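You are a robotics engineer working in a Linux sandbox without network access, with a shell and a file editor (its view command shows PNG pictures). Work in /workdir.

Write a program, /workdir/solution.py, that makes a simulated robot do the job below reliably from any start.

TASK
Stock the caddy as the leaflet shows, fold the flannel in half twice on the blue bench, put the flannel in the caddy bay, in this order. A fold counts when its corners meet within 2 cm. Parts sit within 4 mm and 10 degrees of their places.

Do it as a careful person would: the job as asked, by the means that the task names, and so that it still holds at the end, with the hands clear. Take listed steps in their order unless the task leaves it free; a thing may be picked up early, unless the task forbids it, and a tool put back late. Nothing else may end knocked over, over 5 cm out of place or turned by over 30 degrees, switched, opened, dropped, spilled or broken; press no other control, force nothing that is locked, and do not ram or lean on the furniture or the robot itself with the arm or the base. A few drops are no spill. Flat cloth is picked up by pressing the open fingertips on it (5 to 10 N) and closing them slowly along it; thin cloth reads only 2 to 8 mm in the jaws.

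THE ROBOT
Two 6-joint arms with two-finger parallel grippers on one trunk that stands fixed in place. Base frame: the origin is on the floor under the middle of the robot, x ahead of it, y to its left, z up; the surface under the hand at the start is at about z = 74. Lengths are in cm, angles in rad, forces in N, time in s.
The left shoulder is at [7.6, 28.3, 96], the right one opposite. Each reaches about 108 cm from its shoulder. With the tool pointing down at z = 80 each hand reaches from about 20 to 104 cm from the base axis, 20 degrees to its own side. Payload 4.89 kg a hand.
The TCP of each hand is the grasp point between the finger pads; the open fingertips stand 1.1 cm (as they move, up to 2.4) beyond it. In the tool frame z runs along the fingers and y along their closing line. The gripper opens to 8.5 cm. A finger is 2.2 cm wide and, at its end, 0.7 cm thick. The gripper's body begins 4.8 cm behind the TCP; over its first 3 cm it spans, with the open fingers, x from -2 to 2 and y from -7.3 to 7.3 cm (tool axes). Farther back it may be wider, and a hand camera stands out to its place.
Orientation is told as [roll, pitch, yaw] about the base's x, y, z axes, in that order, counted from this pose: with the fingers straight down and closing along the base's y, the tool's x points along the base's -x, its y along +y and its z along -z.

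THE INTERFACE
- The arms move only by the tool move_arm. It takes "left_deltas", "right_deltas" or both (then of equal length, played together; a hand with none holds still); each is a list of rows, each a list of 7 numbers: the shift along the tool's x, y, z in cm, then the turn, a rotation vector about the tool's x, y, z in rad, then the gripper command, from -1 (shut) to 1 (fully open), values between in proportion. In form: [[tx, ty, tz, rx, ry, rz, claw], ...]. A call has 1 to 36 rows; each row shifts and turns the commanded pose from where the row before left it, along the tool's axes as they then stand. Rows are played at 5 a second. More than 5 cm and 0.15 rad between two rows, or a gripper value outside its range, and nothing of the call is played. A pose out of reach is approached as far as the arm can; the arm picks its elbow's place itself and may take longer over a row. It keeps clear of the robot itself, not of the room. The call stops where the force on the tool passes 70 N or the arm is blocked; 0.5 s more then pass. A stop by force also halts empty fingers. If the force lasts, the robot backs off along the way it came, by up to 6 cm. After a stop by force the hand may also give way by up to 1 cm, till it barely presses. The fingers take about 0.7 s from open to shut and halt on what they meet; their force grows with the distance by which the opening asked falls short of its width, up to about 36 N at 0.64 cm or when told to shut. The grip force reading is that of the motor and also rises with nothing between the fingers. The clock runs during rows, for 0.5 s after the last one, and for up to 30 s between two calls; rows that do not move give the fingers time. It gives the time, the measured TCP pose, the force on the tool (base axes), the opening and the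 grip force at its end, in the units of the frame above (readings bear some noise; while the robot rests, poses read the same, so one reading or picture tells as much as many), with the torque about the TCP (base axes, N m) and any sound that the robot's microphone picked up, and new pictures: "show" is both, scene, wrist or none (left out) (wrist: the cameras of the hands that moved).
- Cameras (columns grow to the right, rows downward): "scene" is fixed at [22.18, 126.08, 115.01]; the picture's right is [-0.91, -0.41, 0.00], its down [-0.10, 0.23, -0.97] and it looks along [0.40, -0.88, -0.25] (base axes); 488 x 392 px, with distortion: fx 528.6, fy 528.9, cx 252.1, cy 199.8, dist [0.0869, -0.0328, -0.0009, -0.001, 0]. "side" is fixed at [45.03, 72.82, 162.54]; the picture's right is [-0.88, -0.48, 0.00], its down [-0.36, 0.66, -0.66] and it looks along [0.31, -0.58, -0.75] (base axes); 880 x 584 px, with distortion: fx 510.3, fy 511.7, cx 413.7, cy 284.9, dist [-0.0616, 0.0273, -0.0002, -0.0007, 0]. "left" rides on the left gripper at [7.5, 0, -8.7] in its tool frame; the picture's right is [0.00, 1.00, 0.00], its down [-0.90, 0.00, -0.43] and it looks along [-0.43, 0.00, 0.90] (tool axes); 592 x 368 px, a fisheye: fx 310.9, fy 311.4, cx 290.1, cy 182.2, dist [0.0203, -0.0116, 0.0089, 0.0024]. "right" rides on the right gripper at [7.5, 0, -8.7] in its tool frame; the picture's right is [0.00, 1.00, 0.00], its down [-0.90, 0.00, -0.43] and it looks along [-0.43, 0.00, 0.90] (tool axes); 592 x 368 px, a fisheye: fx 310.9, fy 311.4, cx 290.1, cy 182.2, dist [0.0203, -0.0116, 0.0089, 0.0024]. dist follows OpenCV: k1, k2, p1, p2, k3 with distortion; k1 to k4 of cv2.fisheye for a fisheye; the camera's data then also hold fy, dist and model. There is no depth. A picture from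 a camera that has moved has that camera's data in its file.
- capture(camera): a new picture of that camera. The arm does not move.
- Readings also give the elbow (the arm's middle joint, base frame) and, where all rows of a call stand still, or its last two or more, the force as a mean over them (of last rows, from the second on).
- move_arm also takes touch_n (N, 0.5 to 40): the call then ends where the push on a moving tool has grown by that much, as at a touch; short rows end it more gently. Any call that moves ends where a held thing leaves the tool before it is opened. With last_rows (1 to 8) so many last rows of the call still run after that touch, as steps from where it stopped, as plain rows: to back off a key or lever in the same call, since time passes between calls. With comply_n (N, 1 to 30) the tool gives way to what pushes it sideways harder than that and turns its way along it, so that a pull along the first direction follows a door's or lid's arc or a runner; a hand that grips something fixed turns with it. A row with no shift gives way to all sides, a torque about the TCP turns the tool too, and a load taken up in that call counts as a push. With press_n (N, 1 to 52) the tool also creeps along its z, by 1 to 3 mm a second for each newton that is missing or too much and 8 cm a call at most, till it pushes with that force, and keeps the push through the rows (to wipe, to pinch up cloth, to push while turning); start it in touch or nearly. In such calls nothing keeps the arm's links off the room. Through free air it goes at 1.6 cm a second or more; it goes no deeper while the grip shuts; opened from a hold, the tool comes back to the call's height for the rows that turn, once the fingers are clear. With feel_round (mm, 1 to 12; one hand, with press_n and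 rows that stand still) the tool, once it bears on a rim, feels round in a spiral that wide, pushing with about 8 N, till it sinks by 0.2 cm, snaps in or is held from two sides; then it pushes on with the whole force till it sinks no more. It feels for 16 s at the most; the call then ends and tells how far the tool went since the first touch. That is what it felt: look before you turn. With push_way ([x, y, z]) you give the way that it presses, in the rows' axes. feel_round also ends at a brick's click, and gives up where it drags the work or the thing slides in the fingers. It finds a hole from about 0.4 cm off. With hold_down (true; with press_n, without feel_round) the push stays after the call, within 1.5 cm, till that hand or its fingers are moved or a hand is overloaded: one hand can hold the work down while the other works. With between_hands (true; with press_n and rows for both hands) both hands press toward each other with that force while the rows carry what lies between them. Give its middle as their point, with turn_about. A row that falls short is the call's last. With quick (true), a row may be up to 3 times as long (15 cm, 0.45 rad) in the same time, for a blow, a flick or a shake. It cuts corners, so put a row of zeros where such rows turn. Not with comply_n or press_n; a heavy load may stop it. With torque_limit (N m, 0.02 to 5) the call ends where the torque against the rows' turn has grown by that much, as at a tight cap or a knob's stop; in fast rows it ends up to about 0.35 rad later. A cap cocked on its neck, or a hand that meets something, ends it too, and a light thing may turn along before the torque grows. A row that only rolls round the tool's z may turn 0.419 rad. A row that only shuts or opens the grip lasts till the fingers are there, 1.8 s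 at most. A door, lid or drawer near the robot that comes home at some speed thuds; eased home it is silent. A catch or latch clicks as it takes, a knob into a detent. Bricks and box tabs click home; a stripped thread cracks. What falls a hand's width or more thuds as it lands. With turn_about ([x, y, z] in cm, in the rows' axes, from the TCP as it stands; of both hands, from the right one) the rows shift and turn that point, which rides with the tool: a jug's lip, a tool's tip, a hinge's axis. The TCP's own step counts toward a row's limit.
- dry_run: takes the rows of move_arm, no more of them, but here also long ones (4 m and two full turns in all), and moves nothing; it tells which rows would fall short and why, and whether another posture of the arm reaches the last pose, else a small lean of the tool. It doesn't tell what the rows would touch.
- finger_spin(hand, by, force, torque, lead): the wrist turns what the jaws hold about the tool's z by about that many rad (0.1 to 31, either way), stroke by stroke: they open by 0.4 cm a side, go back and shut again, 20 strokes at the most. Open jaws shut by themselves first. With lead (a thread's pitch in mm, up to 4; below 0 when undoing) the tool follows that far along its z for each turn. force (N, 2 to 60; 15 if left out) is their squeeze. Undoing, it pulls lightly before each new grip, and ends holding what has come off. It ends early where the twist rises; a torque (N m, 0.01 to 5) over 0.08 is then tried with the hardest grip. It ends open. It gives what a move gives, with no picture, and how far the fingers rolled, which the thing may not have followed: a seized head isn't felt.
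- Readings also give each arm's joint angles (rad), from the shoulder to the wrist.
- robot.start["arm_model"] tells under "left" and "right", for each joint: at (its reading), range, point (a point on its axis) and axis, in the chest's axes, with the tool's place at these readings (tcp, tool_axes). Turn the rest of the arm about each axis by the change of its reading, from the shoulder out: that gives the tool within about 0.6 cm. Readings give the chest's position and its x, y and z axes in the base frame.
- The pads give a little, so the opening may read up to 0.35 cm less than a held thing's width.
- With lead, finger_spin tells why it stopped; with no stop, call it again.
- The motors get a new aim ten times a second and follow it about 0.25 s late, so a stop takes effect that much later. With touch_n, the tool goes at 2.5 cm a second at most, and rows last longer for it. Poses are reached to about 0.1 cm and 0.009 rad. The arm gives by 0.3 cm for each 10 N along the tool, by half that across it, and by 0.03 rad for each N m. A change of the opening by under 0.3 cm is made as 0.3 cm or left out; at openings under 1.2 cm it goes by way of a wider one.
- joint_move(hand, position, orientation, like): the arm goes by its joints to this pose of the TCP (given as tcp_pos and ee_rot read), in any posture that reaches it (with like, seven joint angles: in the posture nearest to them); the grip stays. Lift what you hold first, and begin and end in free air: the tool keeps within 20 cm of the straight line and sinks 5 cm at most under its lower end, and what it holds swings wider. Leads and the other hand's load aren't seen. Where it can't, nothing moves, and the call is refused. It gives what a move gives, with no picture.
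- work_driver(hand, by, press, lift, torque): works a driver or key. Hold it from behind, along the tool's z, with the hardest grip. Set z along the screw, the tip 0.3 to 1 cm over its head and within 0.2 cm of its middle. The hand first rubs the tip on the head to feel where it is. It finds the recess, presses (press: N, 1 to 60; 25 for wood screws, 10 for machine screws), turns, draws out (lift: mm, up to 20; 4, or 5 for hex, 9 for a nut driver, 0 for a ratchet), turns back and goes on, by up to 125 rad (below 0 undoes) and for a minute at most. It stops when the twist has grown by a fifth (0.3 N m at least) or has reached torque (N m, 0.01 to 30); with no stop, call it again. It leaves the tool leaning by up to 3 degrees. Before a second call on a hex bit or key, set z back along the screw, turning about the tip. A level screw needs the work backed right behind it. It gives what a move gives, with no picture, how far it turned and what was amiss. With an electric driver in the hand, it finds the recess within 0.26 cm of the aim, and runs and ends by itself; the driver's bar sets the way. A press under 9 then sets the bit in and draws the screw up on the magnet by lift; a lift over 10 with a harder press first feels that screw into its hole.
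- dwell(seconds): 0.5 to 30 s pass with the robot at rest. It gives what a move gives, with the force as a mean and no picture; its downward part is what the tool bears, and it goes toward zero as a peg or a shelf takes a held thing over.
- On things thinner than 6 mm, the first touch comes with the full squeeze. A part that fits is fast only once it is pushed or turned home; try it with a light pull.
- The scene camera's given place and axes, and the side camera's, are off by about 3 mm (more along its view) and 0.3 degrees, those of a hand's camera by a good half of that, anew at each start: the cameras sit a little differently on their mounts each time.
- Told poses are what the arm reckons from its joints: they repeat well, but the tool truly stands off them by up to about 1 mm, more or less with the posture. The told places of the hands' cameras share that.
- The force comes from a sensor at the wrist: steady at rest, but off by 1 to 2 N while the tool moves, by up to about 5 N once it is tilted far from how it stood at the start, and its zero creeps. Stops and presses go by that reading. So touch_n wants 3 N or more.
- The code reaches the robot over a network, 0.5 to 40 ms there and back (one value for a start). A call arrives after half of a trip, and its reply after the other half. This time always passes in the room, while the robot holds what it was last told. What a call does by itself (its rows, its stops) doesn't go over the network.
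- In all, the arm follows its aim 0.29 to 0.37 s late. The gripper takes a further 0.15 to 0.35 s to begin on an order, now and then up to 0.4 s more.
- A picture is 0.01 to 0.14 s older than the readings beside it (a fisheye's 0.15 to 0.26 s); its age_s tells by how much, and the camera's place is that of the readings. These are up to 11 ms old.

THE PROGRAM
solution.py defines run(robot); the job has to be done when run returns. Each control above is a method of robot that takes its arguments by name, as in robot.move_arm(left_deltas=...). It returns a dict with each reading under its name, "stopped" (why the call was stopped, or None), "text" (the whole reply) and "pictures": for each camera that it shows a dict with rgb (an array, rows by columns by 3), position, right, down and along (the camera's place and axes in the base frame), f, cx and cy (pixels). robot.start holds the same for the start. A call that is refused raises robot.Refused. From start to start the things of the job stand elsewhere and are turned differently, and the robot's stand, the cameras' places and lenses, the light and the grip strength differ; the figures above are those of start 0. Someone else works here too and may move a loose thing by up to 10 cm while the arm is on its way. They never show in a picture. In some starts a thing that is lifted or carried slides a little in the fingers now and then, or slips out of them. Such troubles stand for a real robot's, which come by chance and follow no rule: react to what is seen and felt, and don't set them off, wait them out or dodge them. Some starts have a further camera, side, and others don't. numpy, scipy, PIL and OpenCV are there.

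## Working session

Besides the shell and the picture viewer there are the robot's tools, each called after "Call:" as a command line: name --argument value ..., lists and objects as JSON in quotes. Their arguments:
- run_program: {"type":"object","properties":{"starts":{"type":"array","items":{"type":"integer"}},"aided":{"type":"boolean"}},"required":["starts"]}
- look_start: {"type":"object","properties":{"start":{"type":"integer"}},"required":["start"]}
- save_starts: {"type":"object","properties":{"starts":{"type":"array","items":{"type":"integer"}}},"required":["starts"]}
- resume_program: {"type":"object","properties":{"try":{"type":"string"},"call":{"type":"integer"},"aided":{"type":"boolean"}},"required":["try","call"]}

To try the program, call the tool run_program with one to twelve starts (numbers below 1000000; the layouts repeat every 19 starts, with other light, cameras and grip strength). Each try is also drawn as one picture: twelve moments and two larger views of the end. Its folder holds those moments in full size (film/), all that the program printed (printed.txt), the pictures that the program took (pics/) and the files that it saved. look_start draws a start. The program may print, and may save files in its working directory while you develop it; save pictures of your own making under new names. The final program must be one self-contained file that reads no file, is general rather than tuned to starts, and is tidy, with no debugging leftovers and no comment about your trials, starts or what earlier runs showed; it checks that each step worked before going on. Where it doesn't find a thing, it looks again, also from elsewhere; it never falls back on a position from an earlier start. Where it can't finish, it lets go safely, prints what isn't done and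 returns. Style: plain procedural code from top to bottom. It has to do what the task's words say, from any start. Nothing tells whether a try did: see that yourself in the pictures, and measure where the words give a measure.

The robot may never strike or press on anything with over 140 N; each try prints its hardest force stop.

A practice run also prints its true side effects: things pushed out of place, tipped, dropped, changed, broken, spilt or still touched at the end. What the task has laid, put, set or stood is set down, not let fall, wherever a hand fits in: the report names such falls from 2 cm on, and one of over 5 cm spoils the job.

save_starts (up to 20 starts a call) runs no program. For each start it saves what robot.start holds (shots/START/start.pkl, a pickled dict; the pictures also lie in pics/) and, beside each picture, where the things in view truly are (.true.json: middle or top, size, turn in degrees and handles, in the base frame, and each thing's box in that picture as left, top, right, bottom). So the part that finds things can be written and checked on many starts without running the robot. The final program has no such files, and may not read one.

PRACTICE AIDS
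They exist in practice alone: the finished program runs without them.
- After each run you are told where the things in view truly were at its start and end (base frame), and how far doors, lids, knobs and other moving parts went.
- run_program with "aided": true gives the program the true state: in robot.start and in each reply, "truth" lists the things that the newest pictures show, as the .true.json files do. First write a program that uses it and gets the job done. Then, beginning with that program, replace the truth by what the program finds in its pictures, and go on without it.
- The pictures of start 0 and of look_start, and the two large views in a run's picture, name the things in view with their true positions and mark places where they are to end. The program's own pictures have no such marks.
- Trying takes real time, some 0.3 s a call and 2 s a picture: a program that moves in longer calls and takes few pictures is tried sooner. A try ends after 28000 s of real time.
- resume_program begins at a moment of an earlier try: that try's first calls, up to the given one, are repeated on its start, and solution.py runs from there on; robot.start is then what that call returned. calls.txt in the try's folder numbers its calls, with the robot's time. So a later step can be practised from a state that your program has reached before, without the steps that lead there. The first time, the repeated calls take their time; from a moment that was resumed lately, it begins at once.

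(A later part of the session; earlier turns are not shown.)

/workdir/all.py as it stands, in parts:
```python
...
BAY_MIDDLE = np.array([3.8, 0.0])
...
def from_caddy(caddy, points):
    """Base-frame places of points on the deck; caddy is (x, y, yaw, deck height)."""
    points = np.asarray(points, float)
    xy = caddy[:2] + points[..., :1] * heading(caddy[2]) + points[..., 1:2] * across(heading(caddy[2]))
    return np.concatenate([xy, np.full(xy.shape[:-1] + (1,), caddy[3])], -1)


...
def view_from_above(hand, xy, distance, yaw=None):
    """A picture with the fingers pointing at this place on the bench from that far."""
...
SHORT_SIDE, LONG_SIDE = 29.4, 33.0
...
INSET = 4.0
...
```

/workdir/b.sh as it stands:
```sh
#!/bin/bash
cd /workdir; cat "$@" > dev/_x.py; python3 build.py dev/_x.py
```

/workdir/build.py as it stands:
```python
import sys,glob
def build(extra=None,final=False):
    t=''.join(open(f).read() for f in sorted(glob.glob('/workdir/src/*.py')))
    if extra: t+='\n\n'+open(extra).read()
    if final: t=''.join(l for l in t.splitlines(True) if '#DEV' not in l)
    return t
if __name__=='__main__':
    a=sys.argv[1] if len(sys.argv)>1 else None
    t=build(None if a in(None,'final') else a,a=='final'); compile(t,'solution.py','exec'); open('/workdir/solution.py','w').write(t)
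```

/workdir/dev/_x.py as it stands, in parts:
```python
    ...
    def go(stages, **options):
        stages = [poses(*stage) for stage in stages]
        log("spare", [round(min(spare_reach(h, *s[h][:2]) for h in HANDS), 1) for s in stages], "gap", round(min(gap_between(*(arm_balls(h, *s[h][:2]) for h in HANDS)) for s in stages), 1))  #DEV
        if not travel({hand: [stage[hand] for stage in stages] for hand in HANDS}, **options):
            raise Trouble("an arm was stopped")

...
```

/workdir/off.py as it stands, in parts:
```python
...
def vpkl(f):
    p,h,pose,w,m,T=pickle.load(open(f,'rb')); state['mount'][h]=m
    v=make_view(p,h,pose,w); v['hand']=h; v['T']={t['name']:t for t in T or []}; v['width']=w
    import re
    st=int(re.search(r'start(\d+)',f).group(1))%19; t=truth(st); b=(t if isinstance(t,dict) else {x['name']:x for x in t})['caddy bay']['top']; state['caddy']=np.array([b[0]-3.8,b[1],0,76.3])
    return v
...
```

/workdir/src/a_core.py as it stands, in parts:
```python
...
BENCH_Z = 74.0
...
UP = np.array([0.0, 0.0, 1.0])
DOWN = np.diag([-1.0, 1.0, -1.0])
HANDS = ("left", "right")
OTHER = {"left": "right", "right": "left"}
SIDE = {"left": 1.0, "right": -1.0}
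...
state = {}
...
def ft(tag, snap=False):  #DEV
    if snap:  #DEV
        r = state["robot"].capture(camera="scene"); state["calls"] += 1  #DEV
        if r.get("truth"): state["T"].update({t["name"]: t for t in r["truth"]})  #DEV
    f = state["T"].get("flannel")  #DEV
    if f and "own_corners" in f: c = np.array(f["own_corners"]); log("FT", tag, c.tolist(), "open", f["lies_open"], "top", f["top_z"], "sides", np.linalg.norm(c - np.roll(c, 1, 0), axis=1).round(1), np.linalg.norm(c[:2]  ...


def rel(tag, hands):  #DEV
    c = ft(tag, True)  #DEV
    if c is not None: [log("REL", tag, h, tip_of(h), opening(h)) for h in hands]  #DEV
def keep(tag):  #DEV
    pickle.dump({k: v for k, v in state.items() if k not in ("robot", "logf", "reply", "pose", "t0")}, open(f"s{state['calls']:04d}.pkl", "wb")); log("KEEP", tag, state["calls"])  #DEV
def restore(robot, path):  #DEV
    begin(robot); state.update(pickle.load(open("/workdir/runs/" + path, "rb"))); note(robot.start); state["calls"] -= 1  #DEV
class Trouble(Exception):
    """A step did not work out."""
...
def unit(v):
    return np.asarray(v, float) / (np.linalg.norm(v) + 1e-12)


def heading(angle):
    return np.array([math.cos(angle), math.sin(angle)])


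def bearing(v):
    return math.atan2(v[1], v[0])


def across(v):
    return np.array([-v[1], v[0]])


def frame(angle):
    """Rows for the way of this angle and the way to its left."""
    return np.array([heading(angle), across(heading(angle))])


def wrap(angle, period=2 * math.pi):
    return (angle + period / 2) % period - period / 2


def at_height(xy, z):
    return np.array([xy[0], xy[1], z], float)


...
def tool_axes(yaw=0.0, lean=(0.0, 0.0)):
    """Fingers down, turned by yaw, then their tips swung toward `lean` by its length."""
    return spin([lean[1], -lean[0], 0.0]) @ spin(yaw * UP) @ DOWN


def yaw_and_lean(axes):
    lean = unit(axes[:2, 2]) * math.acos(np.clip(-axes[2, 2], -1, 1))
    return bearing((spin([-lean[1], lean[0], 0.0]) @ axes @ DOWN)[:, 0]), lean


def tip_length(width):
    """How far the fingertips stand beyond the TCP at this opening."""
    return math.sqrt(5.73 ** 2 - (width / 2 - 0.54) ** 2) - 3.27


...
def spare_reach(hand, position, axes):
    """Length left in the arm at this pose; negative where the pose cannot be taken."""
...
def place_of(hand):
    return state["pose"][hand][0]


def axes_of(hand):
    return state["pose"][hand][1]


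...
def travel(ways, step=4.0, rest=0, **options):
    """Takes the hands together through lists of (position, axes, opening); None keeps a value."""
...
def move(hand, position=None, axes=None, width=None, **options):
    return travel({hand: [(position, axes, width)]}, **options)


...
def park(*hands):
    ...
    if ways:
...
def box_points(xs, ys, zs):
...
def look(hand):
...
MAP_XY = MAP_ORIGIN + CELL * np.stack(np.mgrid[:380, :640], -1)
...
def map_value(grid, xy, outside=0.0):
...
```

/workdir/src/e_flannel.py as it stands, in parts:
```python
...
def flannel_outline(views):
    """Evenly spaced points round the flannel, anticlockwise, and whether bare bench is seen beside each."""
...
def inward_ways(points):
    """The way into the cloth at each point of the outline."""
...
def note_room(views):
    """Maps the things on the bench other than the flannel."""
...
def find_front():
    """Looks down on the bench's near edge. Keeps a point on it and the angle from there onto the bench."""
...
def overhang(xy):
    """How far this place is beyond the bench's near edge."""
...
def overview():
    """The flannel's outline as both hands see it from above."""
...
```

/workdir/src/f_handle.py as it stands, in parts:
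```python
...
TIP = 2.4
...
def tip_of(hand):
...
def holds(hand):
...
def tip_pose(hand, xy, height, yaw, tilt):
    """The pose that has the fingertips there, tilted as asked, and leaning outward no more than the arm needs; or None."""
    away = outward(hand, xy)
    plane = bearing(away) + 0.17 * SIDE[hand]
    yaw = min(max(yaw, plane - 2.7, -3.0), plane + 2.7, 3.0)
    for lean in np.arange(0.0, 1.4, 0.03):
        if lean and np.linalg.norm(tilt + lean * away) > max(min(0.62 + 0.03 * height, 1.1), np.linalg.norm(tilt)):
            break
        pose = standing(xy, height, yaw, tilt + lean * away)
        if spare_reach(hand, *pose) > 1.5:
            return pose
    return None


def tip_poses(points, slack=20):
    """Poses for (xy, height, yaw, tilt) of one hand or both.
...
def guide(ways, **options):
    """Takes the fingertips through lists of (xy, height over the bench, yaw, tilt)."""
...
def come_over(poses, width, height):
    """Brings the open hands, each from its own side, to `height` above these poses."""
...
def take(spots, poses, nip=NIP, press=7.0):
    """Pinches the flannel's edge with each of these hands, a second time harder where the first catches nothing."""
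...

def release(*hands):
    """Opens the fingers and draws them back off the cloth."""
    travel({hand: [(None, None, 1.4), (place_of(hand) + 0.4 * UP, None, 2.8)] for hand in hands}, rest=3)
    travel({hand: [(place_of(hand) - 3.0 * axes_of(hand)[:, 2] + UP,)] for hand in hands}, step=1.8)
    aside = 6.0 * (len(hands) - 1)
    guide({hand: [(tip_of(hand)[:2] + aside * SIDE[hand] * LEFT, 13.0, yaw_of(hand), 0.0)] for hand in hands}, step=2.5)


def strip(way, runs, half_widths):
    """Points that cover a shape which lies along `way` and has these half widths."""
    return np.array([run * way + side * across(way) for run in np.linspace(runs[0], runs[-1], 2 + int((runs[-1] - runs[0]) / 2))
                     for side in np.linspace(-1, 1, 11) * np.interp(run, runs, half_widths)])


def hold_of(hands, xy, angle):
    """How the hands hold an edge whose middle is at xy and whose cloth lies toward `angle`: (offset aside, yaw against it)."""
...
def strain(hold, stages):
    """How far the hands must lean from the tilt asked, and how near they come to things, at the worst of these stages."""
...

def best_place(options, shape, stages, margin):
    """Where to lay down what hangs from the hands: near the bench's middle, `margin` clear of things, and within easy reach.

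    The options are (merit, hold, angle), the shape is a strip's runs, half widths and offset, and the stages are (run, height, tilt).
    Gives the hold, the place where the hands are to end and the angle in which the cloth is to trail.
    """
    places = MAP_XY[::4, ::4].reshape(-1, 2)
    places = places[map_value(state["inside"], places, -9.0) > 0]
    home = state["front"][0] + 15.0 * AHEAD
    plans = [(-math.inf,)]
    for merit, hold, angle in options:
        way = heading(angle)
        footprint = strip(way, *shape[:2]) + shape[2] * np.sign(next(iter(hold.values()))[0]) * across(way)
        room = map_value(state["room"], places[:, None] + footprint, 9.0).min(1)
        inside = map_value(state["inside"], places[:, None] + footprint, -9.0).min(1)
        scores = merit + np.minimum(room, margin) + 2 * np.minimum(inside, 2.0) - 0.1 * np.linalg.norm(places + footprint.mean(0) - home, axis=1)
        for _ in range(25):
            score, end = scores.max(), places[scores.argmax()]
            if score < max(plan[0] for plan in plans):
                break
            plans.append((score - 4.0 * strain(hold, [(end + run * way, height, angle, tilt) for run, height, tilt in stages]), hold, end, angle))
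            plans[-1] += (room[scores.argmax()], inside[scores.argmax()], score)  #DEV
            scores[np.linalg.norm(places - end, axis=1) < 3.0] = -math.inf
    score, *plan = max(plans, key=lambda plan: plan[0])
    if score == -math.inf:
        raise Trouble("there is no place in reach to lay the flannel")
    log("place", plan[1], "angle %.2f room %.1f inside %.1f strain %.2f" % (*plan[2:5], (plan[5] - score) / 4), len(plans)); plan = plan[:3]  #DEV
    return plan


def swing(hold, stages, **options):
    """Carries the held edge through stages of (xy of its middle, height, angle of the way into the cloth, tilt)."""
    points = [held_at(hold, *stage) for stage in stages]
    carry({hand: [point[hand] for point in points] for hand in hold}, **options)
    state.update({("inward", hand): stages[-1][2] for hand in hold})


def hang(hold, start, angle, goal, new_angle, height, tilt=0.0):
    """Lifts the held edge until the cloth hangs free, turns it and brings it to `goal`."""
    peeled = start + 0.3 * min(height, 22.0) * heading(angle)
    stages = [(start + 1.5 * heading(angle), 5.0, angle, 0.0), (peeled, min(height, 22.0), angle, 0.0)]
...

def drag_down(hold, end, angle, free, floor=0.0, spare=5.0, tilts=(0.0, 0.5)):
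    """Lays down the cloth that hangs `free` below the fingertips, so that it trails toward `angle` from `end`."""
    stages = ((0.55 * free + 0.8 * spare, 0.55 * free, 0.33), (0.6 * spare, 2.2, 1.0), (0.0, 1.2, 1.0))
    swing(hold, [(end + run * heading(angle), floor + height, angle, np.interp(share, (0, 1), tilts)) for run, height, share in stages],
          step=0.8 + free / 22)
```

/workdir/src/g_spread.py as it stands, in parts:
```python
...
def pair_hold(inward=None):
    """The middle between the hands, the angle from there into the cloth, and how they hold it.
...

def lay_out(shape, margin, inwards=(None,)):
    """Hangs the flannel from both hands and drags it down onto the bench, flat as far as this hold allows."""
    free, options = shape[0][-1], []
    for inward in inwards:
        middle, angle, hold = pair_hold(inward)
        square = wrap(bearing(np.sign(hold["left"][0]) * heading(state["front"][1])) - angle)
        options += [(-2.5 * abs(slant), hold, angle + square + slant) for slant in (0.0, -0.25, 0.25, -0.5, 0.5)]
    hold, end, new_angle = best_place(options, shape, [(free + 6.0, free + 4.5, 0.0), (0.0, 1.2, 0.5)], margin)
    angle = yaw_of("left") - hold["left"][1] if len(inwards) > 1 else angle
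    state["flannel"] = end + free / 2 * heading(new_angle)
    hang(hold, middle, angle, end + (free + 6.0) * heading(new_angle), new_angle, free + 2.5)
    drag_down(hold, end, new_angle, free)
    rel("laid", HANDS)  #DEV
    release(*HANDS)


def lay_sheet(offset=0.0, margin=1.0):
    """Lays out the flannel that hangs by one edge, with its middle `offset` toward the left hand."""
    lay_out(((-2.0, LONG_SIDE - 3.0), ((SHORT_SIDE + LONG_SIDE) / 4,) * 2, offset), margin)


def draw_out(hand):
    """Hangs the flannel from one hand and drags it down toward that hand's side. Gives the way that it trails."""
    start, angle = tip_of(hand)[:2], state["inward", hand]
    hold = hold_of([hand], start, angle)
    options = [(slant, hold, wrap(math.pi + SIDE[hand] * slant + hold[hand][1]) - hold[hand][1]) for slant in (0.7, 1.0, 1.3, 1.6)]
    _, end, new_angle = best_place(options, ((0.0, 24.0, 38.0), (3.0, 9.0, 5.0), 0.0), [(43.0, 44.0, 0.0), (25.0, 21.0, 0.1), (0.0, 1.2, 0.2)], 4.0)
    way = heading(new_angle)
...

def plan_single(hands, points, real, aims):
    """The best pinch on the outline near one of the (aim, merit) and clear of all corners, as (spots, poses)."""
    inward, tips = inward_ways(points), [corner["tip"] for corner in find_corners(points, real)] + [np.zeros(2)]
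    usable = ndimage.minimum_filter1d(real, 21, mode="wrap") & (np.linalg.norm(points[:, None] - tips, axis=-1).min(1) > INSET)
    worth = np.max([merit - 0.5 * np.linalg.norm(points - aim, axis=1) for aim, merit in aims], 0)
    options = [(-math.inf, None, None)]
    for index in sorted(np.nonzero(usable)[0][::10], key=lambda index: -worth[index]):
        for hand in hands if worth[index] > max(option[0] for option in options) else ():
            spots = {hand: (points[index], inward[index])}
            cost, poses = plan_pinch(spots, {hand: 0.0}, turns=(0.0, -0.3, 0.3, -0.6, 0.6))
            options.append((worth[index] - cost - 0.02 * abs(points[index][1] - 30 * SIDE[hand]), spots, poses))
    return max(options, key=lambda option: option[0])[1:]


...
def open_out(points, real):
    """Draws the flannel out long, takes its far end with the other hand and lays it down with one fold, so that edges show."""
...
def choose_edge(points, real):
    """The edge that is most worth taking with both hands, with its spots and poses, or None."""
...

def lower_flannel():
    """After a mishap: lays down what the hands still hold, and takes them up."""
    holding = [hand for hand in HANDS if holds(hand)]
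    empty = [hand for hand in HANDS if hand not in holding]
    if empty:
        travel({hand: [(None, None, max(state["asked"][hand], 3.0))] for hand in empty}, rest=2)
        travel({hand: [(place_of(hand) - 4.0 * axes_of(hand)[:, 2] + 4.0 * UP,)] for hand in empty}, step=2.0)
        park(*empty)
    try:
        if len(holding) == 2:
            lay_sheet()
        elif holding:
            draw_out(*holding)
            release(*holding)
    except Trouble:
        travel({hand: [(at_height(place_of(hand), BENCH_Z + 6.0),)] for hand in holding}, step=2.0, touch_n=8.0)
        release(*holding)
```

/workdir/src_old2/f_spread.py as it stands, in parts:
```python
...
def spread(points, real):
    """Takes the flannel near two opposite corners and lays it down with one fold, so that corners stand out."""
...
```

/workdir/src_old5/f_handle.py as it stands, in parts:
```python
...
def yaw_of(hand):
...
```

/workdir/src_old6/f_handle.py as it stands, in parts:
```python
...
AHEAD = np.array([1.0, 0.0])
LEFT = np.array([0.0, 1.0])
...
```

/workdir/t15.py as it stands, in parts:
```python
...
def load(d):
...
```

```bash
cd /workdir && python3 - <<'E'
t=open('src/f_handle.py').read()
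t=t.replace("yaw = min(max(yaw, plane - 2.7, -3.0), plane + 2.7, 3.0)","yaw = min(max(yaw, plane - 2.55, -3.0), plane + 2.55, 3.0)")
a=t.index('def best_place'); b=t.index('def swing(hold')
t=t[:a]+t[b:]
a=t.index('def drag_down')
t=t[:a]+'''def best_place(options, shape, stages, margin):
    """Where to lay down what hangs from the hands: near the bench's middle, `margin` clear of things and within easy reach.

    The options are (merit, hold, angle now, angle in which the cloth is to trail), the shape is a strip's runs, half widths and
    offset to the first hand's side, and the stages are (run, height, tilt). Gives the hands' end and the best option.
    """
    places = MAP_XY[::4, ::4].reshape(-1, 2)
    places = places[map_value(state["inside"], places, -9.0) > 0]
    home = state["front"][0] + 15.0 * AHEAD
    plans = [(-math.inf, None, None)]
    for option in options:
        merit, hold, _, angle = option
        way = heading(angle)
        footprint = strip(way, *shape[:2]) + shape[2] * np.sign(next(iter(hold.values()))[0]) * across(way)
        room = map_value(state["room"], places[:, None] + footprint, 9.0).min(1)
        inside = map_value(state["inside"], places[:, None] + footprint, -9.0).min(1)
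        scores = merit + np.minimum(room, margin) + 2 * np.minimum(inside, 2.0) - 0.1 * np.linalg.norm(places + footprint.mean(0) - home, axis=1)
        for _ in range(25):
            score, end = scores.max(), places[scores.argmax()]
            if score < max(plan[0] for plan in plans):
                break
            plans.append((score - 4.0 * strain(hold, [(end + run * way, height, angle, tilt) for run, height, tilt in stages]), end, option))
            plans[-1] += (room[scores.argmax()], inside[scores.argmax()], (score - plans[-1][0]) / 4)  #DEV
            scores[np.linalg.norm(places - end, axis=1) < 3.0] = -math.inf
    plan = max(plans, key=lambda plan: plan[0])
    if plan[1] is None:
        raise Trouble("there is no place in reach to lay the flannel")
    log("place", plan[1], "angle %.2f room %.1f inside %.1f strain %.2f" % (plan[2][3], *plan[3:]), len(plans)); plan = plan[:3]  #DEV
    return plan[1:]


def lay_down(start, options, shape, margin, tilt):
    """Hangs the flannel from the hands and drags it down onto the bench at the best place. Gives the way that it trails."""
    free = shape[0][-1]
    stages = [(free + 5.5, free + 5.0, 0.0), (0.55 * free + 4.0, 0.55 * free, tilt / 3), (3.0, 2.2, tilt), (0.0, 1.2, tilt)]
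    end, (_, hold, angle, new_angle) = best_place(options, shape, stages, margin)
    way = heading(new_angle)
    state["flannel"] = end + free / 2 * way
    hang(hold, start, angle, end + stages[0][0] * way, new_angle, free + 3.0)
    swing(hold, [(end + run * way, height, new_angle, tilt) for run, height, tilt in stages[1:]], step=0.8 + free / 22)
    return way


'''
open('src/f_handle.py','w').write(t)
t=open('src/g_spread.py').read()
a=t.index('def lay_out'); b=t.index('def plan_single')
t=t[:a]+'''def lay_out(shape, margin, inwards=(None,)):
    """Lays down the flannel that both hands hold, flat as far as this hold allows, and lets go."""
    options = []
    for inward in inwards:
        middle, angle, hold = pair_hold(inward)
        square = angle + wrap(bearing(np.sign(hold["left"][0]) * heading(state["front"][1])) - angle)
        options += [(-2.5 * abs(slant), hold, angle, square + slant) for slant in (0.0, -0.25, 0.25, -0.5, 0.5)]
    lay_down(middle, options, shape, margin, 0.5)
    rel("laid", HANDS)  #DEV
    release(*HANDS)


def lay_sheet(offset=0.0, margin=1.0):
    """Lays out the flannel that hangs by one edge, with its middle `offset` toward the left hand."""
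    lay_out(((-2.0, LONG_SIDE - 3.0), ((SHORT_SIDE + LONG_SIDE) / 4,) * 2, offset), margin)


def draw_out(hand):
    """Drags the flannel that one hand holds down toward that hand's side. Gives the way that it trails."""
    start, angle = tip_of(hand)[:2], state["inward", hand]
    hold = hold_of([hand], start, angle)
    twist = hold[hand][1]
    options = [(slant, hold, angle, wrap(math.pi + SIDE[hand] * slant + twist) - twist) for slant in (1.6, 1.3, 1.0, 0.7)]
    return lay_down(start, options, ((0.0, 24.0, 38.5), (3.0, 9.0, 5.0), 0.0), 4.0, 0.2)


'''+t[b:]
t=t.replace('''def lower_flannel''','''def spread(points, real, afresh):
    """One step toward a flat sheet: lays the flannel out by the best edge that shows, else or `afresh` by two far ends."""
    choice = None if afresh else choose_edge(points, real)
    log("SPREAD", choice and (round(choice[0]["span"], 1), choice[0]["whole"], np.round(choice[0]["insets"], 1)))  #DEV
    if choice is None:
        open_out(points, real)
        return
    edge, spots, poses = choice
    take(spots, poses)
    if edge["whole"]:
        lay_sheet()
    else:
        beyond = (SHORT_SIDE + LONG_SIDE) / 4 - INSET - edge["span"] / 2
        lay_sheet(beyond if spots["right"] is edge["spots"][0] else -beyond, 2.5)


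def lower_flannel''')
open('src/g_spread.py','w').write(t)
E
cat > src/h_fold.py <<'E'


# ---------------------------------------------------------------- the flannel as a rectangle

# A box is (x, y, angle, length along that angle, width). Its corners go by two signs: far or near, left or right.
OVERHANG = 2.8
CORNER_OVERHANG = 4.0
SIZES = ([(SHORT_SIDE, LONG_SIDE)], [(SHORT_SIDE / 2, LONG_SIDE), (LONG_SIDE / 2, SHORT_SIDE)], [(SHORT_SIDE / 2, LONG_SIDE / 2)])


def turned(box):
    """The same rectangle as seen from each of its sides, the one that faces the robot first."""
    boxes = [np.r_[box[:2], wrap(box[2] + quarter * math.pi / 2), np.roll(box[3:], quarter)] for quarter in range(4)]
    return sorted(boxes, key=lambda box: abs(box[2]))


def corner_of(box, signs):
    return box[:2] + (box[3:] / 2 * signs) @ frame(box[2])


def tip_at(points, box, signs):
    """The outline's outermost point toward this corner of the box, and by how much it falls short of that corner."""
    reach = (points - corner_of(box, signs)) @ (unit(signs) @ frame(box[2]))
    return points[reach > reach.max() - 0.08].mean(0), -reach.max()


def neat_box(points, folds, bluntness):
    """The rectangle that the outline makes, if it is that of the sheet after so many neat folds; else None."""
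    middle, sizes, degrees = cv2.minAreaRect(points.astype(np.float32))
    fit = least_squares(lambda box: (np.abs((points - box[:2]) @ frame(box[2]).T) - box[3:] / 2).max(1),
                        [*middle, math.radians(degrees), *sizes], loss="cauchy", f_scale=0.3)
    box = turned(fit.x)[0]
    wrong = min(np.abs(np.sort(box[3:]) - size).max() for size in SIZES[folds])
    gaps = [tip_at(points, box, signs)[1] for signs in itertools.product((-1, 1), repeat=2)]
    ragged = np.percentile(np.abs(fit.fun), 90)
    log("BOX", folds, box, "wrong %.2f ragged %.2f" % (wrong, ragged), np.array(gaps))  #DEV
    return box if wrong < 1.6 and ragged < 1.2 and max(gaps) < bluntness else None


def outline_shift(points, views, part):
    """How far the outline has moved by these pictures, as told by a part of its points."""
    seen, real = flannel_outline(views)
    normals, shift = inward_ways(points)[part], np.zeros(2)
    facing = normals @ inward_ways(seen)[real].T > 0.9
    for slack in (3.0, 1.5, 0.8):
        gaps = np.linalg.norm(points[part, None] + shift - seen[real], axis=-1) + 99 * ~facing
        found = gaps.min(1, initial=99) < slack
        if found.mean() < 0.25:
            raise Trouble("the flannel is not where it was")
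        moves = (seen[real][gaps.argmin(1)] - points[part])[found]
        shift = least_squares(lambda shift: np.r_[((moves - shift) * normals[found]).sum(1), shift], shift, loss="soft_l1", f_scale=0.15).x
    log("shift", shift, found.mean().round(2))  #DEV
    return shift


# ---------------------------------------------------------------- sliding the flannel to the bench's edge

def room_of(box, places):
    """How clear of things this rectangle is at each (x, y, angle), and how far inside the bench's edges."""
    shape = strip(AHEAD, (-box[3] / 2, box[3] / 2), (box[4] / 2,) * 2) @ [1, 1j]
    points = (places[..., :2] @ [1, 1j])[..., None] + np.exp(1j * places[..., 2:]) * shape
    points = np.stack([points.real, points.imag], -1)
    return map_value(state["room"], points, 9.0).min(-1), map_value(state["inside"], points, -9.0).min(-1)


def berth(box, slant, beyond):
    """The (x, y, angle), clear of things, at which the rectangle stands at a slant to the bench's near edge and so far beyond it."""
    point, angle = state["front"]
    depth = box[3:] / 2 @ np.abs(heading(slant)) - beyond
    places = np.array([[*point + np.array([depth, aside]) @ frame(angle), angle + slant] for aside in np.arange(-20.0, 20.0, 0.5)])
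    return places[np.argmax(np.minimum(room_of(box, places)[0], 5.0) - 0.05 * np.abs(places[:, 1]))]


def plan_slide(box, goal, presses):
    """The cheapest way to slide the rectangle, turn it and slide it on to its goal, with the hands at these places of it.

    Gives the cost and the hands' poses on the way; None for these if it would run into something.
    """
    turn = np.array([0.0, 0.0, wrap(goal[2] - box[2])])
    vias = [box[:2], *goal[:2] + box_points(np.arange(0.0, 25.0, 2.0), np.arange(-10.0, 15.0, 2.0), (0,))[:, :2]]
    routes = np.array([[box[:3], [*via, box[2]], [*via, box[2]] + turn, [*goal[:2], box[2]] + turn] for via in vias])
    room, inside = room_of(box, np.linspace(routes[:, :-1], routes[:, 1:], 7, axis=2).reshape(len(vias), -1, 3))
    costs = (0.06 * np.linalg.norm(np.diff(routes[..., :2], axis=1), axis=2).sum(1) - np.minimum(room, 2.0).mean(1)
             - np.minimum(room.min(1), 2.0) - np.minimum(inside.min(1) + CORNER_OVERHANG, 0.0))
    clear = room.min(1) > np.minimum(room[:, 0], 0.7) - 0.5
    options = [(math.inf, None)]
    for index in np.argsort(costs + 99 * ~clear)[:min(12, clear.sum())]:
        legs = [np.linspace(start, end, 1 + math.ceil(np.linalg.norm((end - start) * [1, 1, 20]) / 4))[1:]
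                for start, end in zip(routes[index], routes[index][1:])]
        try:
            stages = [tip_poses({hand: (place[:2] + offset @ frame(place[2]), 0.0, place[2] - box[2] - turn[2] / 2, 0.0)
                                 for hand, offset in presses.items()}, slack=0) for place in np.vstack([box[:3], *legs])]
        except Trouble:
            continue
        lean = max(np.linalg.norm(yaw_and_lean(pose[1])[1]) for stage in stages for pose in stage.values())
        options.append((costs[index] + 3.0 * lean + 0.3 * abs(turn[2]), stages))
    return min(options, key=lambda option: option[0])


def slide(options, width):
    """Presses the fingertips on the flannel and slides it by the best of these (box, goal, presses). Gives its turn, or None."""
    (cost, stages), box, goal = min(((plan_slide(*option), *option[:2]) for option in options), key=lambda plan: plan[0][0])
    log("slide", round(cost, 2), box, goal)  #DEV
    if stages is None:
        return None
    hands = list(stages[0])
    if len(hands) == 1:
        park(OTHER[hands[0]])
    come_over(stages[0], width, 3.0)
    for hand, (position, axes) in stages[0].items():
        move(hand, position - 0.5 * UP, axes, step=0.4, touch_n=3.0)
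    ft("pressed", True)  #DEV
    sunk = {hand: (place_of(hand) - stages[0][hand][0])[2] * UP for hand in hands}
    travel({hand: [(None,)] + [(stage[hand][0] + sunk[hand], stage[hand][1]) for stage in stages[1:]] for hand in hands}, step=1.5, press_n=5.0)
    ft("slid", True)  #DEV
    withdraw(*hands)
    state["flannel"] = goal[:2]
    return wrap(goal[2] - box[2])


def berth_side(box, folds):
    """Slides the sheet until a side overhangs the bench's near edge, or the halved sheet until a short side does."""
    options = []
    for side in turned(box):
        goal = berth(side, 0.0, OVERHANG)
        if folds == 0 and abs(side[2]) < 1.2:
            lead = np.sign((goal - side[:3])[:2] @ heading(side[2])) * (side[3] / 2 - 7.0)
            options.append((side, goal, {hand: np.array([lead, SIDE[hand] * (side[4] / 2 - 6.5)]) for hand in HANDS}))
        if folds == 1 and side[3] > side[4]:
            options += [(side, goal, {hand: sign * SIDE[hand] * (side[3] / 2 - 6.5) * AHEAD for hand in HANDS}) for sign in (1, -1)]
    return slide(options, 0.0)


def berth_corner(box):
    """Slides and turns the folded flannel until its near left corner overhangs the bench's near edge."""
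    return slide([(box, berth(box, math.pi / 4, CORNER_OVERHANG), {"right": np.array([-1.5, 1.5])})], 5.0)


# ---------------------------------------------------------------- folding the flannel

PITCH = 0.75
FACE_INSET = 2.2


def slanted(hand, xy, height, angle, pitch, splay):
    """The pose whose fingertips are there and close in the upright plane along `angle`: pitched that way, and swung inward by `splay`."""
    way = heading(angle)
    axes = tool_axes(0.0, pitch * way) @ DOWN @ tool_axes(angle - SIDE[hand] * math.pi / 2, -SIDE[hand] * splay * across(way))
    return at_height(xy, BENCH_Z + height) - TIP * axes[:, 2], axes


def steer(stages, angle, splay, **options):
    """Takes the fingertips through stages of ({hand: xy}, height, pitch, opening). Tells whether nothing stopped them."""
    return travel({hand: [(*slanted(hand, spots[hand], height, angle, pitch, splay), width) for spots, height, pitch, width in stages]
                   for hand in stages[0][0]}, **options)


def moved(spots, shift):
    return {hand: xy + shift for hand, xy in spots.items()}


def edge_spot(xy, angle):
    """Where the line from xy along this angle is just short of the bench's near edge."""
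    return xy + (overhang(xy) - 0.3) / math.cos(angle - state["front"][1]) * heading(angle)


def scooping(spots, angle, back, height, width):
    """The stage that has the lower fingertips so far back from these spots and so high."""
    shift = width / 2 * heading(PITCH) + (TIP - tip_length(width)) * heading(PITCH - math.pi / 2)
    return moved(spots, (shift[0] - back) * heading(angle)), height + shift[1], PITCH, width


def take_by_faces(spots, angle, splay):
    """Brings one finger of each hand up under the overhanging flannel and shuts the other on it from above."""
    first, *rest = scooping(spots, angle, 5.0, 11.0, 6.0)
    aside = 6.0 * (len(spots) - 1) * LEFT
    if not (steer([({hand: xy + SIDE[hand] * aside for hand, xy in first.items()}, *rest)], angle, splay, step=4.5)
            and steer([scooping(spots, angle, 6.0, -2.9, 6.0)], angle, splay, step=3.0, rest=2)):
        raise Trouble("an arm was stopped on its way to the flannel")
    steps = [(0.7, -2.9, 6.0)] + [(0.5, -1.0, 3.0)] * 4 + [(0.0, 0.7, 0.0)]
    steer([scooping(spots, angle, *step) for step in steps], angle, splay, step=1.2, rest=5)
    [look(h) for h in spots]; rel("gripped", spots)  #DEV
    if not all(holds(hand) for hand in spots):
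        back_off(spots, angle, splay)
        raise Trouble("the fingers did not catch the flannel")


def back_off(spots, angle, splay):
    """Lets go of the flannel where it was taken by its faces."""
    steer([(spots, 0.9, PITCH, None)], angle, splay, step=1.5)
    steer([scooping(spots, angle, 0.7, -1.0, 3.5)] * 4 + [scooping(spots, angle, 6.0, -1.0, 3.5), scooping(spots, angle, 6.0, 10.0, 3.5)],
          angle, splay, step=1.5)


def smooth_down(spots, height, angle, pitch, splay, stroke):
    """Opens the fingers, strokes the end that they held over by this shift, and presses it down."""
    steer([(spots, height, pitch, width) for width in (1.2, 2.0)], angle, splay, rest=3)
    rel("opened", spots)  #DEV
    level = math.copysign(0.12, stroke @ heading(angle))
    steer([(moved(spots, stroke), height - 0.2, max(pitch, level, key=lambda pitch: pitch / level), None)], angle, splay, step=0.6)
    rel("stroked", spots)  #DEV
    travel({hand: [(None,)] for hand in spots}, rest=6, press_n=3.0)
    rel("patted", spots)  #DEV
    withdraw(*spots)


def flip_stages(starts, ends, pitch, *sweeps):
    """Stages on the arc from the starts over to the ends, by the angle swept."""
    radius = max(np.linalg.norm(ends[hand] - starts[hand]) for hand in HANDS) / 2
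    return [({hand: ends[hand] + (1 + math.cos(sweep)) / 2 * (starts[hand] - ends[hand]) for hand in HANDS},
             np.interp(sweep, (0, 2), (0.9, 1.5)) + 0.6 * radius * math.sin(sweep), np.interp(sweep, (0.3, 2.8), (PITCH, pitch)), None)
            for sweep in sweeps]


def plan_flip(points, box, open_way):
    """Where the fingertips take the box's near side, where they lay it so that its corners meet the far ones, and their strokes."""
    axes = frame(box[2])
    spots, ends, bites = {}, {}, {}
    for hand in HANDS:
        near, far = (tip_at(points, box, np.array([sign, SIDE[hand]]))[0] for sign in (-1, 1))
        spots[hand] = edge_spot(near - SIDE[hand] * FACE_INSET * axes[1], box[2])
        bites[hand] = (spots[hand] - near) @ axes[0]
        ends[hand] = far - [bites[hand] + 0.6, SIDE[hand] * FACE_INSET] @ axes
    if open_way is None:
        span = ends["left"] - ends["right"]
        most = min((SHORT_SIDE, LONG_SIDE), key=lambda side: abs(side - box[4])) - 2 * FACE_INSET - 0.2
        ends = {hand: xy - SIDE[hand] * max(np.linalg.norm(span) - most, 0.0) / 2 * unit(span) for hand, xy in ends.items()}
    else:
        hand = "left" if open_way @ axes[1] > 0 else "right"
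        ends[OTHER[hand]] = ends[hand] + (axes @ (spots[OTHER[hand]] - spots[hand]) * [-1, 1]) @ axes
    log("bites", np.array(list(bites.values())), "spots", *spots.values(), "ends", *ends.values())  #DEV
    return spots, ends, max(bites.values()) + 0.8


def flip(points, box, open_way):
    """Takes the overhanging side by its faces and lays it over onto the far side.

    Where the far side is hard to reach, the hands first draw the flannel nearer.
    """
    spots, ends, stroke = plan_flip(points, box, open_way)
    angle, inward = box[2], heading(box[2])
    splay = 0.25 if box[4] < 20.0 else 0.05
    options = [(pitch + 0.07 * draw, draw, pitch) for draw in range(0, int(box[3] / 2 - 5)) for pitch in np.arange(-0.3, 0.6, 0.1)
               if min(spare_reach(hand, *slanted(hand, ends[hand] + (stroke - draw) * inward, 1.5, angle, pitch, splay)) for hand in HANDS) > 1.0]
    if not options:
        raise Trouble("the flannel's far side is out of reach")
    _, draw, pitch = min(options)
    log("flip draw", draw, "pitch", round(pitch, 2))  #DEV
    take_by_faces(spots, angle, splay)
    starts, ends, points = moved(spots, -draw * inward), moved(ends, -draw * inward), points - draw * inward
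    state["flannel"] = box[:2] + (box[3] / 4 - draw) * inward
    try:
        if not steer(flip_stages(starts, ends, pitch, 0.0, 0.4, 0.8, 1.2, 1.6, 1.9), angle, splay, step=1.5, rest=2) or not all(map(holds, HANDS)):
            raise Trouble("the flannel slipped out of the fingers")
        rel("top", HANDS)  #DEV
        depth = points @ inward
        shift = outline_shift(points, [look(hand) for hand in HANDS], depth > depth.max() - 5.0)
        if np.linalg.norm(shift) > 2.0:
            raise Trouble("the flannel is not where it was")
        ends = moved(ends, shift)
        if not steer(flip_stages(starts, ends, pitch, 2.2, 2.5, 2.8, math.pi), angle, splay, step=1.2, rest=2) or not all(map(holds, HANDS)):
            raise Trouble("the flannel slipped out of the fingers")
    except Trouble:
        swept = math.acos(np.clip(1 - 2 * (tip_of("left")[:2] - starts["left"]) @ inward / ((ends["left"] - starts["left"]) @ inward), -1, 1))
        steer(flip_stages(starts, ends, pitch, *np.linspace(swept, 0.0, 6)), angle, splay, step=1.5)
        back_off(starts, angle, splay)
        raise
    [look(h) for h in HANDS]; rel("down", HANDS)  #DEV
    smooth_down(ends, 1.5, angle, pitch, splay, stroke * inward)


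# ---------------------------------------------------------------- putting the flannel away

BAY_SIZE = np.array([21.0, 21.4])
BAY_FLOOR = 0.5


def put_in_bay(points, box):
    """Takes all layers by their overhanging open corner, hangs the folded flannel and lays it square in the middle of the bay."""
    park("left")
    angle, tip = box[2] - math.pi / 4, tip_at(points, box, np.array([-1, 1]))[0]
    spots = {"right": edge_spot(tip, angle)}
    bite, reach = np.linalg.norm(spots["right"] - tip), np.linalg.norm(spots["right"] - box[:2])
    free = reach + np.linalg.norm(box[3:]) / 2
    take_by_faces(spots, angle, 0.0)
    new_angle = state["caddy"][2] + wrap(-state["caddy"][2], math.pi / 2) - math.pi / 4
    way, hold = heading(new_angle), {"right": (0.0, math.pi / 2)}
    end = from_caddy(state["caddy"], BAY_MIDDLE)[:2] - (reach + 0.3) * way
    log("bay", end, "bite %.1f free %.1f" % (bite, free))  #DEV
    swing(hold, [(spots["right"] + run * free * heading(angle), height * free, angle, tilt)
                 for run, height, tilt in ((0.1, 0.3, PITCH), (0.4, 0.8, 0.5), (0.7, 1.3, 0.3))], step=1.8)
    rel("raised", spots)  #DEV
    swing(hold, [(end + free * way, free + 6.0, new_angle, 0.3)], rest=4)
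    rel("hung", spots)  #DEV
    swing(hold, [(end + run * free * way, BAY_FLOOR + 1.5 + height * free, new_angle, tilt)
                 for run, height, tilt in ((1.0, 0.92, 0.3), (0.55, 0.6, 0.4), (0.2, 0.25, 0.45), (0.0, 0.0, 0.45))], step=1.2)
    look("right"); rel("laid", spots)  #DEV
    smooth_down({"right": end}, BAY_FLOOR + 1.5, new_angle, 0.45, 0.0, -2.2 * way)
    view_from_above("right", from_caddy(state["caddy"], BAY_MIDDLE)[:2], 24.0)
    ft("END")  #DEV
E
cat > src/i_main.py <<'E'


# ---------------------------------------------------------------- the job

def overhangs(box):
    return all(OVERHANG - 0.8 < overhang(corner_of(box, np.array([-1, side]))) < OVERHANG + 1.0 for side in (-1, 1))


def fold_and_stow():
    """Looks at the flannel, does the next step that its state calls for, and so on until it lies folded in the bay."""
    folds, open_way = 0, None
    widest, stale, retries = 0.0, 0, 0
    for _ in range(state.get("rounds", 60)):
        try:
            points, real = overview()
            state["loop"] = folds, open_way, widest, stale, retries; keep("round")  #DEV
            share = cv2.contourArea(points.astype(np.float32)) / (SHORT_SIDE * LONG_SIDE)
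            log("ROUND", _, "folds", folds, "share", round(share, 2), "stale", stale)  #DEV
            box = neat_box(points, folds, 2.5 if folds else 1.1 + 0.4 * retries)
            if box is not None and folds == 2:
                box = max(turned(box), key=lambda box: heading(box[2] + 0.75 * math.pi) @ open_way)
                if abs(box[2] - state["front"][1] - math.pi / 4) < 0.3 and abs(overhang(corner_of(box, np.array([-1, 1]))) - CORNER_OVERHANG) < 1.0:
                    put_in_bay(points, box)
                    return
                turn = berth_corner(box)
            elif box is not None and overhangs(box) and box[3] > 0.8 * box[4]:
                flip(points, box, open_way)
                open_way = heading(box[2]) + (open_way if folds else 0.0)
                folds += 1
                continue
            else:
                turn = None if box is None else berth_side(box, folds)
            if turn is not None:
                open_way = open_way @ frame(turn) if folds else None
                continue
            stale = 0 if share > widest + 0.06 else stale + 1
            afresh = folds > 0 or share < 0.35 or stale > 2
            widest = 0.0 if afresh else max(widest, share)
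            retries += share > 0.9
            folds, open_way = 0, None
            spread(points, real, afresh)
        except Trouble as trouble:
            log("TROUBLE", trouble); ft("trouble", True)  #DEV
            lower_flannel()
    raise Trouble("the flannel is not folded")
E
python3 - <<'E'
t=open('/workdir/src/f_handle.py').read()
a=t.index('def release'); b=t.index('def strip')
t=t[:a]+'''def withdraw(*hands):
    """Draws the fingers back along their length, then up and apart."""
    travel({hand: [(place_of(hand) - 3.0 * axes_of(hand)[:, 2] + UP,)] for hand in hands}, step=1.8)
    aside = 6.0 * (len(hands) - 1)
    guide({hand: [(tip_of(hand)[:2] + aside * SIDE[hand] * LEFT, 13.0, yaw_of(hand), 0.0)] for hand in hands}, step=2.5)


def release(*hands):
    travel({hand: [(None, None, 1.4), (place_of(hand) + 0.4 * UP, None, 2.8)] for hand in hands}, rest=3)
    withdraw(*hands)


'''+t[b:]
open('/workdir/src/f_handle.py','w').write(t)
t=open('/workdir/src/i_main.py').read()
t=t.replace('''    widest, stale, retries = 0.0, 0, 0
''','''    widest, stale, retries = 0.0, 0, 0
    if "loop" in state: folds, open_way, widest, stale, retries = state["loop"]  #DEV
''')
open('/workdir/src/i_main.py','w').write(t)
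E
cat > t21.py <<'E'
from t6 import *
import glob,time
def log(*a): print('   ',*a)
for s,n in ((30,309),(31,351),(31,376),(21,209),(20,309),(21,234),(29,325),(30,426),(31,401),(26,484)):
    d=f'runs/031_start{s}'; state.update(pickle.load(open(d+f'/s{n:04d}.pkl','rb')))
    vs=[vpkl(d+f'/v{x:04d}.pkl') for x in (n-1,n)]; state.update(pickle.load(open(d+f'/s{n:04d}.pkl','rb')))
    b=state['T']['blue bench']; state['front']=np.array([b['top'][0]-34-0.85,0]),0.0
    note_room(vs); pts,real=flannel_outline(vs); print(s,n,state['front'][0][0],b['top'][1])
    folds=int(cv2.contourArea(pts.astype(np.float32))<600); box=neat_box(pts,folds,2.5)
    if box is None: continue
    C=np.array(state['T']['flannel']['own_corners'])
    for sg in itertools.product((-1,1),repeat=2):
        tip,gap=tip_at(pts,box,np.array(sg)); e=C[np.linalg.norm(C[:,:2]-tip,axis=1)<4]
        for c in e: print('      gap %.2f'%gap,'true-tip',(frame(box[2])@(c[:2]-tip))*sg,'z',round(c[2]-74,1))
    slide=lambda options,width:[print('      opt',o[0],o[1],*(lambda r:(round(r[0],2),r[1] and len(r[1])))(plan_slide(*o))) for o in options]
    t=time.time(); berth_side(box,folds); print('      t',round(time.time()-t,1))
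E
python3 t21.py 2>&1 | cut -c1-150
```

```text
30 309 49.85 0.3
      gap 1.20 true-tip [-0.07  1.18] z 1.7
      gap 0.05 true-tip [0.35 0.34] z 0.1
      gap 0.41 true-tip [0.16 0.17] z 0.1
      gap 0.76 true-tip [0.53 0.37] z 0.1
      t 0.1
31 351 64.85000000000001 0.3
      gap -0.01 true-tip [ 0.24 -0.05] z 0.6
      gap 0.07 true-tip [0.34 0.32] z 0.3
      gap 0.28 true-tip [-0.6  -0.74] z 2.1
      gap 0.51 true-tip [0.42 0.01] z 0.2
Traceback (most recent call last):
  File "/workdir/t21.py", line 16, in <module>
    t=time.time(); berth_side(box,folds); print('      t',round(time.time()-t,1))
                   ~~~~~~~~~~^^^^^^^^^^^
  File "/workdir/all.py", line 1756, in berth_side
    return slide(options, 0.0)
  File "/workdir/all.py", line 1734, in slide
    come_over(stages[0], width, 3.0)
    ~~~~~~~~~^^^^^^^^^^^^^^^^^^^^^^^
  File "/workdir/all.py", line 1347, in come_over
    if not travel({hand: [(*first[hand], width), (position + height * UP, axes)] for hand, (position, axes) in poses.items()}, step=3.5, rest=2):
           ~~~~~~^^^^^^^^^^^^^^^^^^^^^^^^^^^^^^^^^^^^^^^^^^^^^^^^^^^^^^^^^^^^^^^^^^^^^^^^^^^^^^^^^^^^^^^^^^^^^^^^^^^^^^^^^^^^^^^^^^^^^^^^^^^^^^^
  File "/workdir/all.py", line 209, in travel
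    now = {hand: (*state["pose"][hand], state["asked"][hand]) for hand in ways}
                   ~~~~~~~~~~~~~^^^^^^
KeyError: 'left'
```

```bash
cd /workdir && sed -i 's/^def log(\*a): print(.   .,\*a)/import off; off.log=lambda *a: print("   ",*a)/; s/^    slide=lambda/    off.slide=lambda/' t21.py && python3 t21.py 2>&1 | cut -c1-150
```

```text
30 309 49.85 0.3
    BOX 0 [76.13 35.51 -0.67 29.16 32.55] wrong 0.45 ragged 0.48 [1.2  0.05 0.41 0.76]
      gap 1.20 true-tip [-0.07  1.18] z 1.7
      gap 0.05 true-tip [0.35 0.34] z 0.1
      gap 0.41 true-tip [0.16 0.17] z 0.1
      gap 0.76 true-tip [0.53 0.37] z 0.1
      opt [76.13 35.51 -0.67 29.16 32.55] [61.63 -4.5   0.  ] inf None
      opt [76.13 35.51  0.9  32.55 29.16] [63.32 -4.5   0.  ] inf None
      t 0.1
31 351 64.85000000000001 0.3
    BOX 0 [84.52 -5.18  0.   28.33 32.64] wrong 1.07 ragged 0.47 [-0.01  0.07  0.28  0.51]
      gap -0.01 true-tip [ 0.24 -0.05] z 0.6
      gap 0.07 true-tip [0.34 0.32] z 0.3
      gap 0.28 true-tip [-0.6  -0.74] z 2.1
      gap 0.51 true-tip [0.42 0.01] z 0.2
      opt [84.52 -5.18  0.   28.33 32.64] [76.21 -4.5   0.  ] -0.42 5
      t 0.1
31 376 64.85000000000001 0.3
    BOX 0 [79.28 -4.04  0.02 28.32 32.54] wrong 1.08 ragged 0.49 [ 0.46 -0.03 -0.11  0.29]
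      gap 0.46 true-tip [ 0.57 -0.46] z 0.2
      gap -0.03 true-tip [0.14 0.01] z 0.2
      gap -0.11 true-tip [-0.26 -0.06] z 0.9
      gap 0.29 true-tip [0.31 0.21] z 0.1
      opt [79.28 -4.04  0.02 28.32 32.54] [76.21 -3.5   0.  ] -2.39 3
      t 0.1
21 209 54.85 -9.7
    BOX 0 [ 74.4  -11.8    0.01  28.82  28.43] wrong 4.18 ragged 0.97 [ 1.3  -0.35  0.31  0.9 ]
20 309 54.85 -4.7
    BOX 1 [71.99 -4.43 -0.46 14.28 33.25] wrong 0.42 ragged 0.36 [0.64 0.53 0.32 0.36]
      gap 0.64 true-tip [0.09 0.1 ] z 0.7
      gap 0.64 true-tip [ 0.53 -0.35] z 0.8
      gap 0.53 true-tip [ 0.43 -0.52] z 1.1
      gap 0.53 true-tip [0.29 0.33] z 0.1
      opt [71.99 -4.43  1.11 33.25 14.28] [68.67 -5.    0.  ] -3.31 8
      opt [71.99 -4.43  1.11 33.25 14.28] [68.67 -5.    0.  ] inf None
      opt [71.99 -4.43 -2.03 33.25 14.28] [68.67 -5.    0.  ] inf None
      opt [71.99 -4.43 -2.03 33.25 14.28] [68.67 -5.    0.  ] -2.15 17
      t 0.6
21 234 54.85 -9.7
    BOX 1 [73.29  0.88 -0.57 15.71 29.62] wrong 0.79 ragged 0.82 [0.57 0.69 1.17 0.01]
      gap 0.57 true-tip [-0.35  0.28] z 1.1
      gap 0.57 true-tip [0.73 0.25] z 0.1
      gap 0.69 true-tip [ 0.31 -1.34] z 0.9
      gap 0.69 true-tip [0.72 0.06] z 0.9
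      opt [73.29  0.88  1.   29.62 15.71] [ 66.86 -10.5    0.  ] -2.55 11
      opt [73.29  0.88  1.   29.62 15.71] [ 66.86 -10.5    0.  ] inf None
      opt [73.29  0.88 -2.14 29.62 15.71] [ 66.86 -10.5    0.  ] inf None
      opt [73.29  0.88 -2.14 29.62 15.71] [ 66.86 -10.5    0.  ] -1.54 19
      t 0.9
29 325 64.85000000000001 -4.7
    BOX 1 [80.27 -2.07 -0.44 14.6  32.91] wrong 0.10 ragged 0.35 [ 0.85  0.92  0.09 -0.21]
      gap 0.85 true-tip [0.11 0.4 ] z 0.5
      gap 0.85 true-tip [-0.51  0.55] z 0.5
      gap 0.92 true-tip [-0.9   0.77] z 0.1
      gap 0.92 true-tip [ 0.24 -0.1 ] z 0.1
      opt [80.27 -2.07  1.13 32.91 14.6 ] [78.51 -5.    0.  ] -2.97 8
      opt [80.27 -2.07  1.13 32.91 14.6 ] [78.51 -5.    0.  ] inf None
      opt [80.27 -2.07 -2.01 32.91 14.6 ] [78.51 -5.    0.  ] inf None
      opt [80.27 -2.07 -2.01 32.91 14.6 ] [78.51 -5.    0.  ] -1.4 17
      t 1.4
30 426 49.85 0.3
    BOX 1 [68.88  3.24 -0.69 15.97 29.44] wrong 0.53 ragged 0.36 [-0.23  0.23  0.74  0.38]
      gap -0.23 true-tip [-2.44 -1.63] z 1.5
      gap -0.23 true-tip [ 0.02 -0.38] z 1.1
      gap 0.23 true-tip [ 0.3 -1. ] z 0.5
      gap 0.23 true-tip [0.24 0.34] z 0.1
      opt [68.88  3.24  0.88 29.44 15.97] [61.77 -0.5   0.  ] -2.8 9
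      opt [68.88  3.24  0.88 29.44 15.97] [61.77 -0.5   0.  ] inf None
      opt [68.88  3.24 -2.26 29.44 15.97] [61.77 -0.5   0.  ] inf None
      opt [68.88  3.24 -2.26 29.44 15.97] [61.77 -0.5   0.  ] -2.03 18
      t 1.0
31 401 64.85000000000001 0.3
    BOX 1 [78.21 -1.21  0.04 14.33 32.98] wrong 0.37 ragged 0.70 [-0.01 -0.23  0.53  0.11]
      gap 0.53 true-tip [-0.22 -0.48] z 0.8
      gap 0.53 true-tip [0.16 0.03] z 0.2
      gap 0.11 true-tip [-0.01  0.28] z 0.4
      gap 0.11 true-tip [-0.74 -0.4 ] z 0.4
      opt [78.21 -1.21 -1.53 32.98 14.33] [78.54  0.    0.  ] inf None
      opt [78.21 -1.21 -1.53 32.98 14.33] [78.54  0.    0.  ] -3.01 10
      opt [78.21 -1.21  1.61 32.98 14.33] [78.54  0.    0.  ] -2.99 11
      opt [78.21 -1.21  1.61 32.98 14.33] [78.54  0.    0.  ] inf None
      t 1.2
26 484 59.85 -9.7
    BOX 1 [81.17  4.97  0.23 16.47 28.99] wrong 0.41 ragged 0.17 [ 0.15  0.72 -0.03  0.27]
      gap 0.15 true-tip [0.21 0.12] z 1.3
      gap 0.15 true-tip [-0.75 -1.3 ] z 0.8
      gap 0.72 true-tip [-0.63 -0.58] z 1.0
      gap 0.72 true-tip [0.3  0.26] z 0.9
      opt [81.17  4.97 -1.34 28.99 16.47] [ 71.54 -20.     0.  ] inf None
      opt [81.17  4.97 -1.34 28.99 16.47] [ 71.54 -20.     0.  ] inf None
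      opt [81.17  4.97  1.8  28.99 16.47] [ 71.54 -20.     0.  ] inf None
      opt [81.17  4.97  1.8  28.99 16.47] [ 71.54 -20.     0.  ] inf None
      t 0.2
```

```bash
cd /workdir && cat > dev/r1.py <<'E'
import traceback
def run(robot):
    restore(robot, "031_start20/s0309.pkl"); state["rounds"] = 5
    try:
        state["loop"] = 1, -state["box"][1], 0, 0, 0
        find_front()
        spread_ = spread
        def stop(*a): raise SystemExit
        globals()["spread"] = stop
        fold_and_stow()
    except Trouble as t:
        log("END", t); ft("trouble", True)
    except SystemExit:
        log("STOP")
    except Exception:
        log("CRASH", traceback.format_exc())
E
./b.sh dev/r1.py
```

```text
(no output)
```

Call:
resume_program --try "031_start20" --call 309

```text
start 20: the program ran to its end; ended at 661 s after 77 calls; force stops 0; side effects: none; picture: runs/035_start20/film.png
truly, at the start (base frame, cm): cream jar middle [62.1, 40.6, 76.3], turned -107.0 degrees; welt brush middle [63.0, 31.6, 75.9], turned -71.0 degrees; suede eraser middle [87.3, 38.1, 75.7], turned -105.0 degrees; white dauber middle [64.5, 19.8, 76.9], turned 90.0 degrees; red dauber middle [76.9, 3.0, 76.9], turned 136.0 degrees; flannel middle [87.3, 19.4, 76.3], its own corners [[94.9, 27.5, 76.5], [90.5, 17.7, 74.1], [92.4, 9.9, 77.1], [80.1, 23.9, 74.1]], 26% lying open; blue bench top [89.7, -4.7, 74.0], turned -90.0 degrees; caddy bay top [81.2, -38.2, 74.5], turned -90.0 degrees; dauber block middle [62.2, 12.3, 75.0], turned -90.0 degrees; shine caddy middle [77.4, -38.2, 75.5], turned -90.0 degrees
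truly, at the end (base frame, cm): cream jar middle [66.0, -30.4, 76.8], turned -122.0 degrees; welt brush middle [67.7, -39.3, 76.4], turned -90.0 degrees; suede eraser middle [64.0, -39.4, 76.2], turned -90.0 degrees; white dauber middle [64.1, -46.9, 77.3], turned 63.0 degrees; red dauber middle [67.8, -46.9, 77.3], turned 117.0 degrees; flannel middle [79.4, -37.2, 75.0], its own corners [[71.3, -30.9, 75.7], [72.6, -30.8, 74.6], [72.1, -29.9, 76.3], [72.4, -29.3, 76.0]], 27% lying open; blue bench top [89.7, -4.7, 74.0], turned -90.0 degrees; caddy bay top [81.2, -38.2, 74.5], turned -90.0 degrees; shine caddy middle [77.4, -38.2, 75.5], turned -90.0 degrees; leaflet middle [105.8, -23.7, 87.3], turned -95.0 degrees; laces middle [67.2, 71.5, 74.9], turned -85.0 degrees
```

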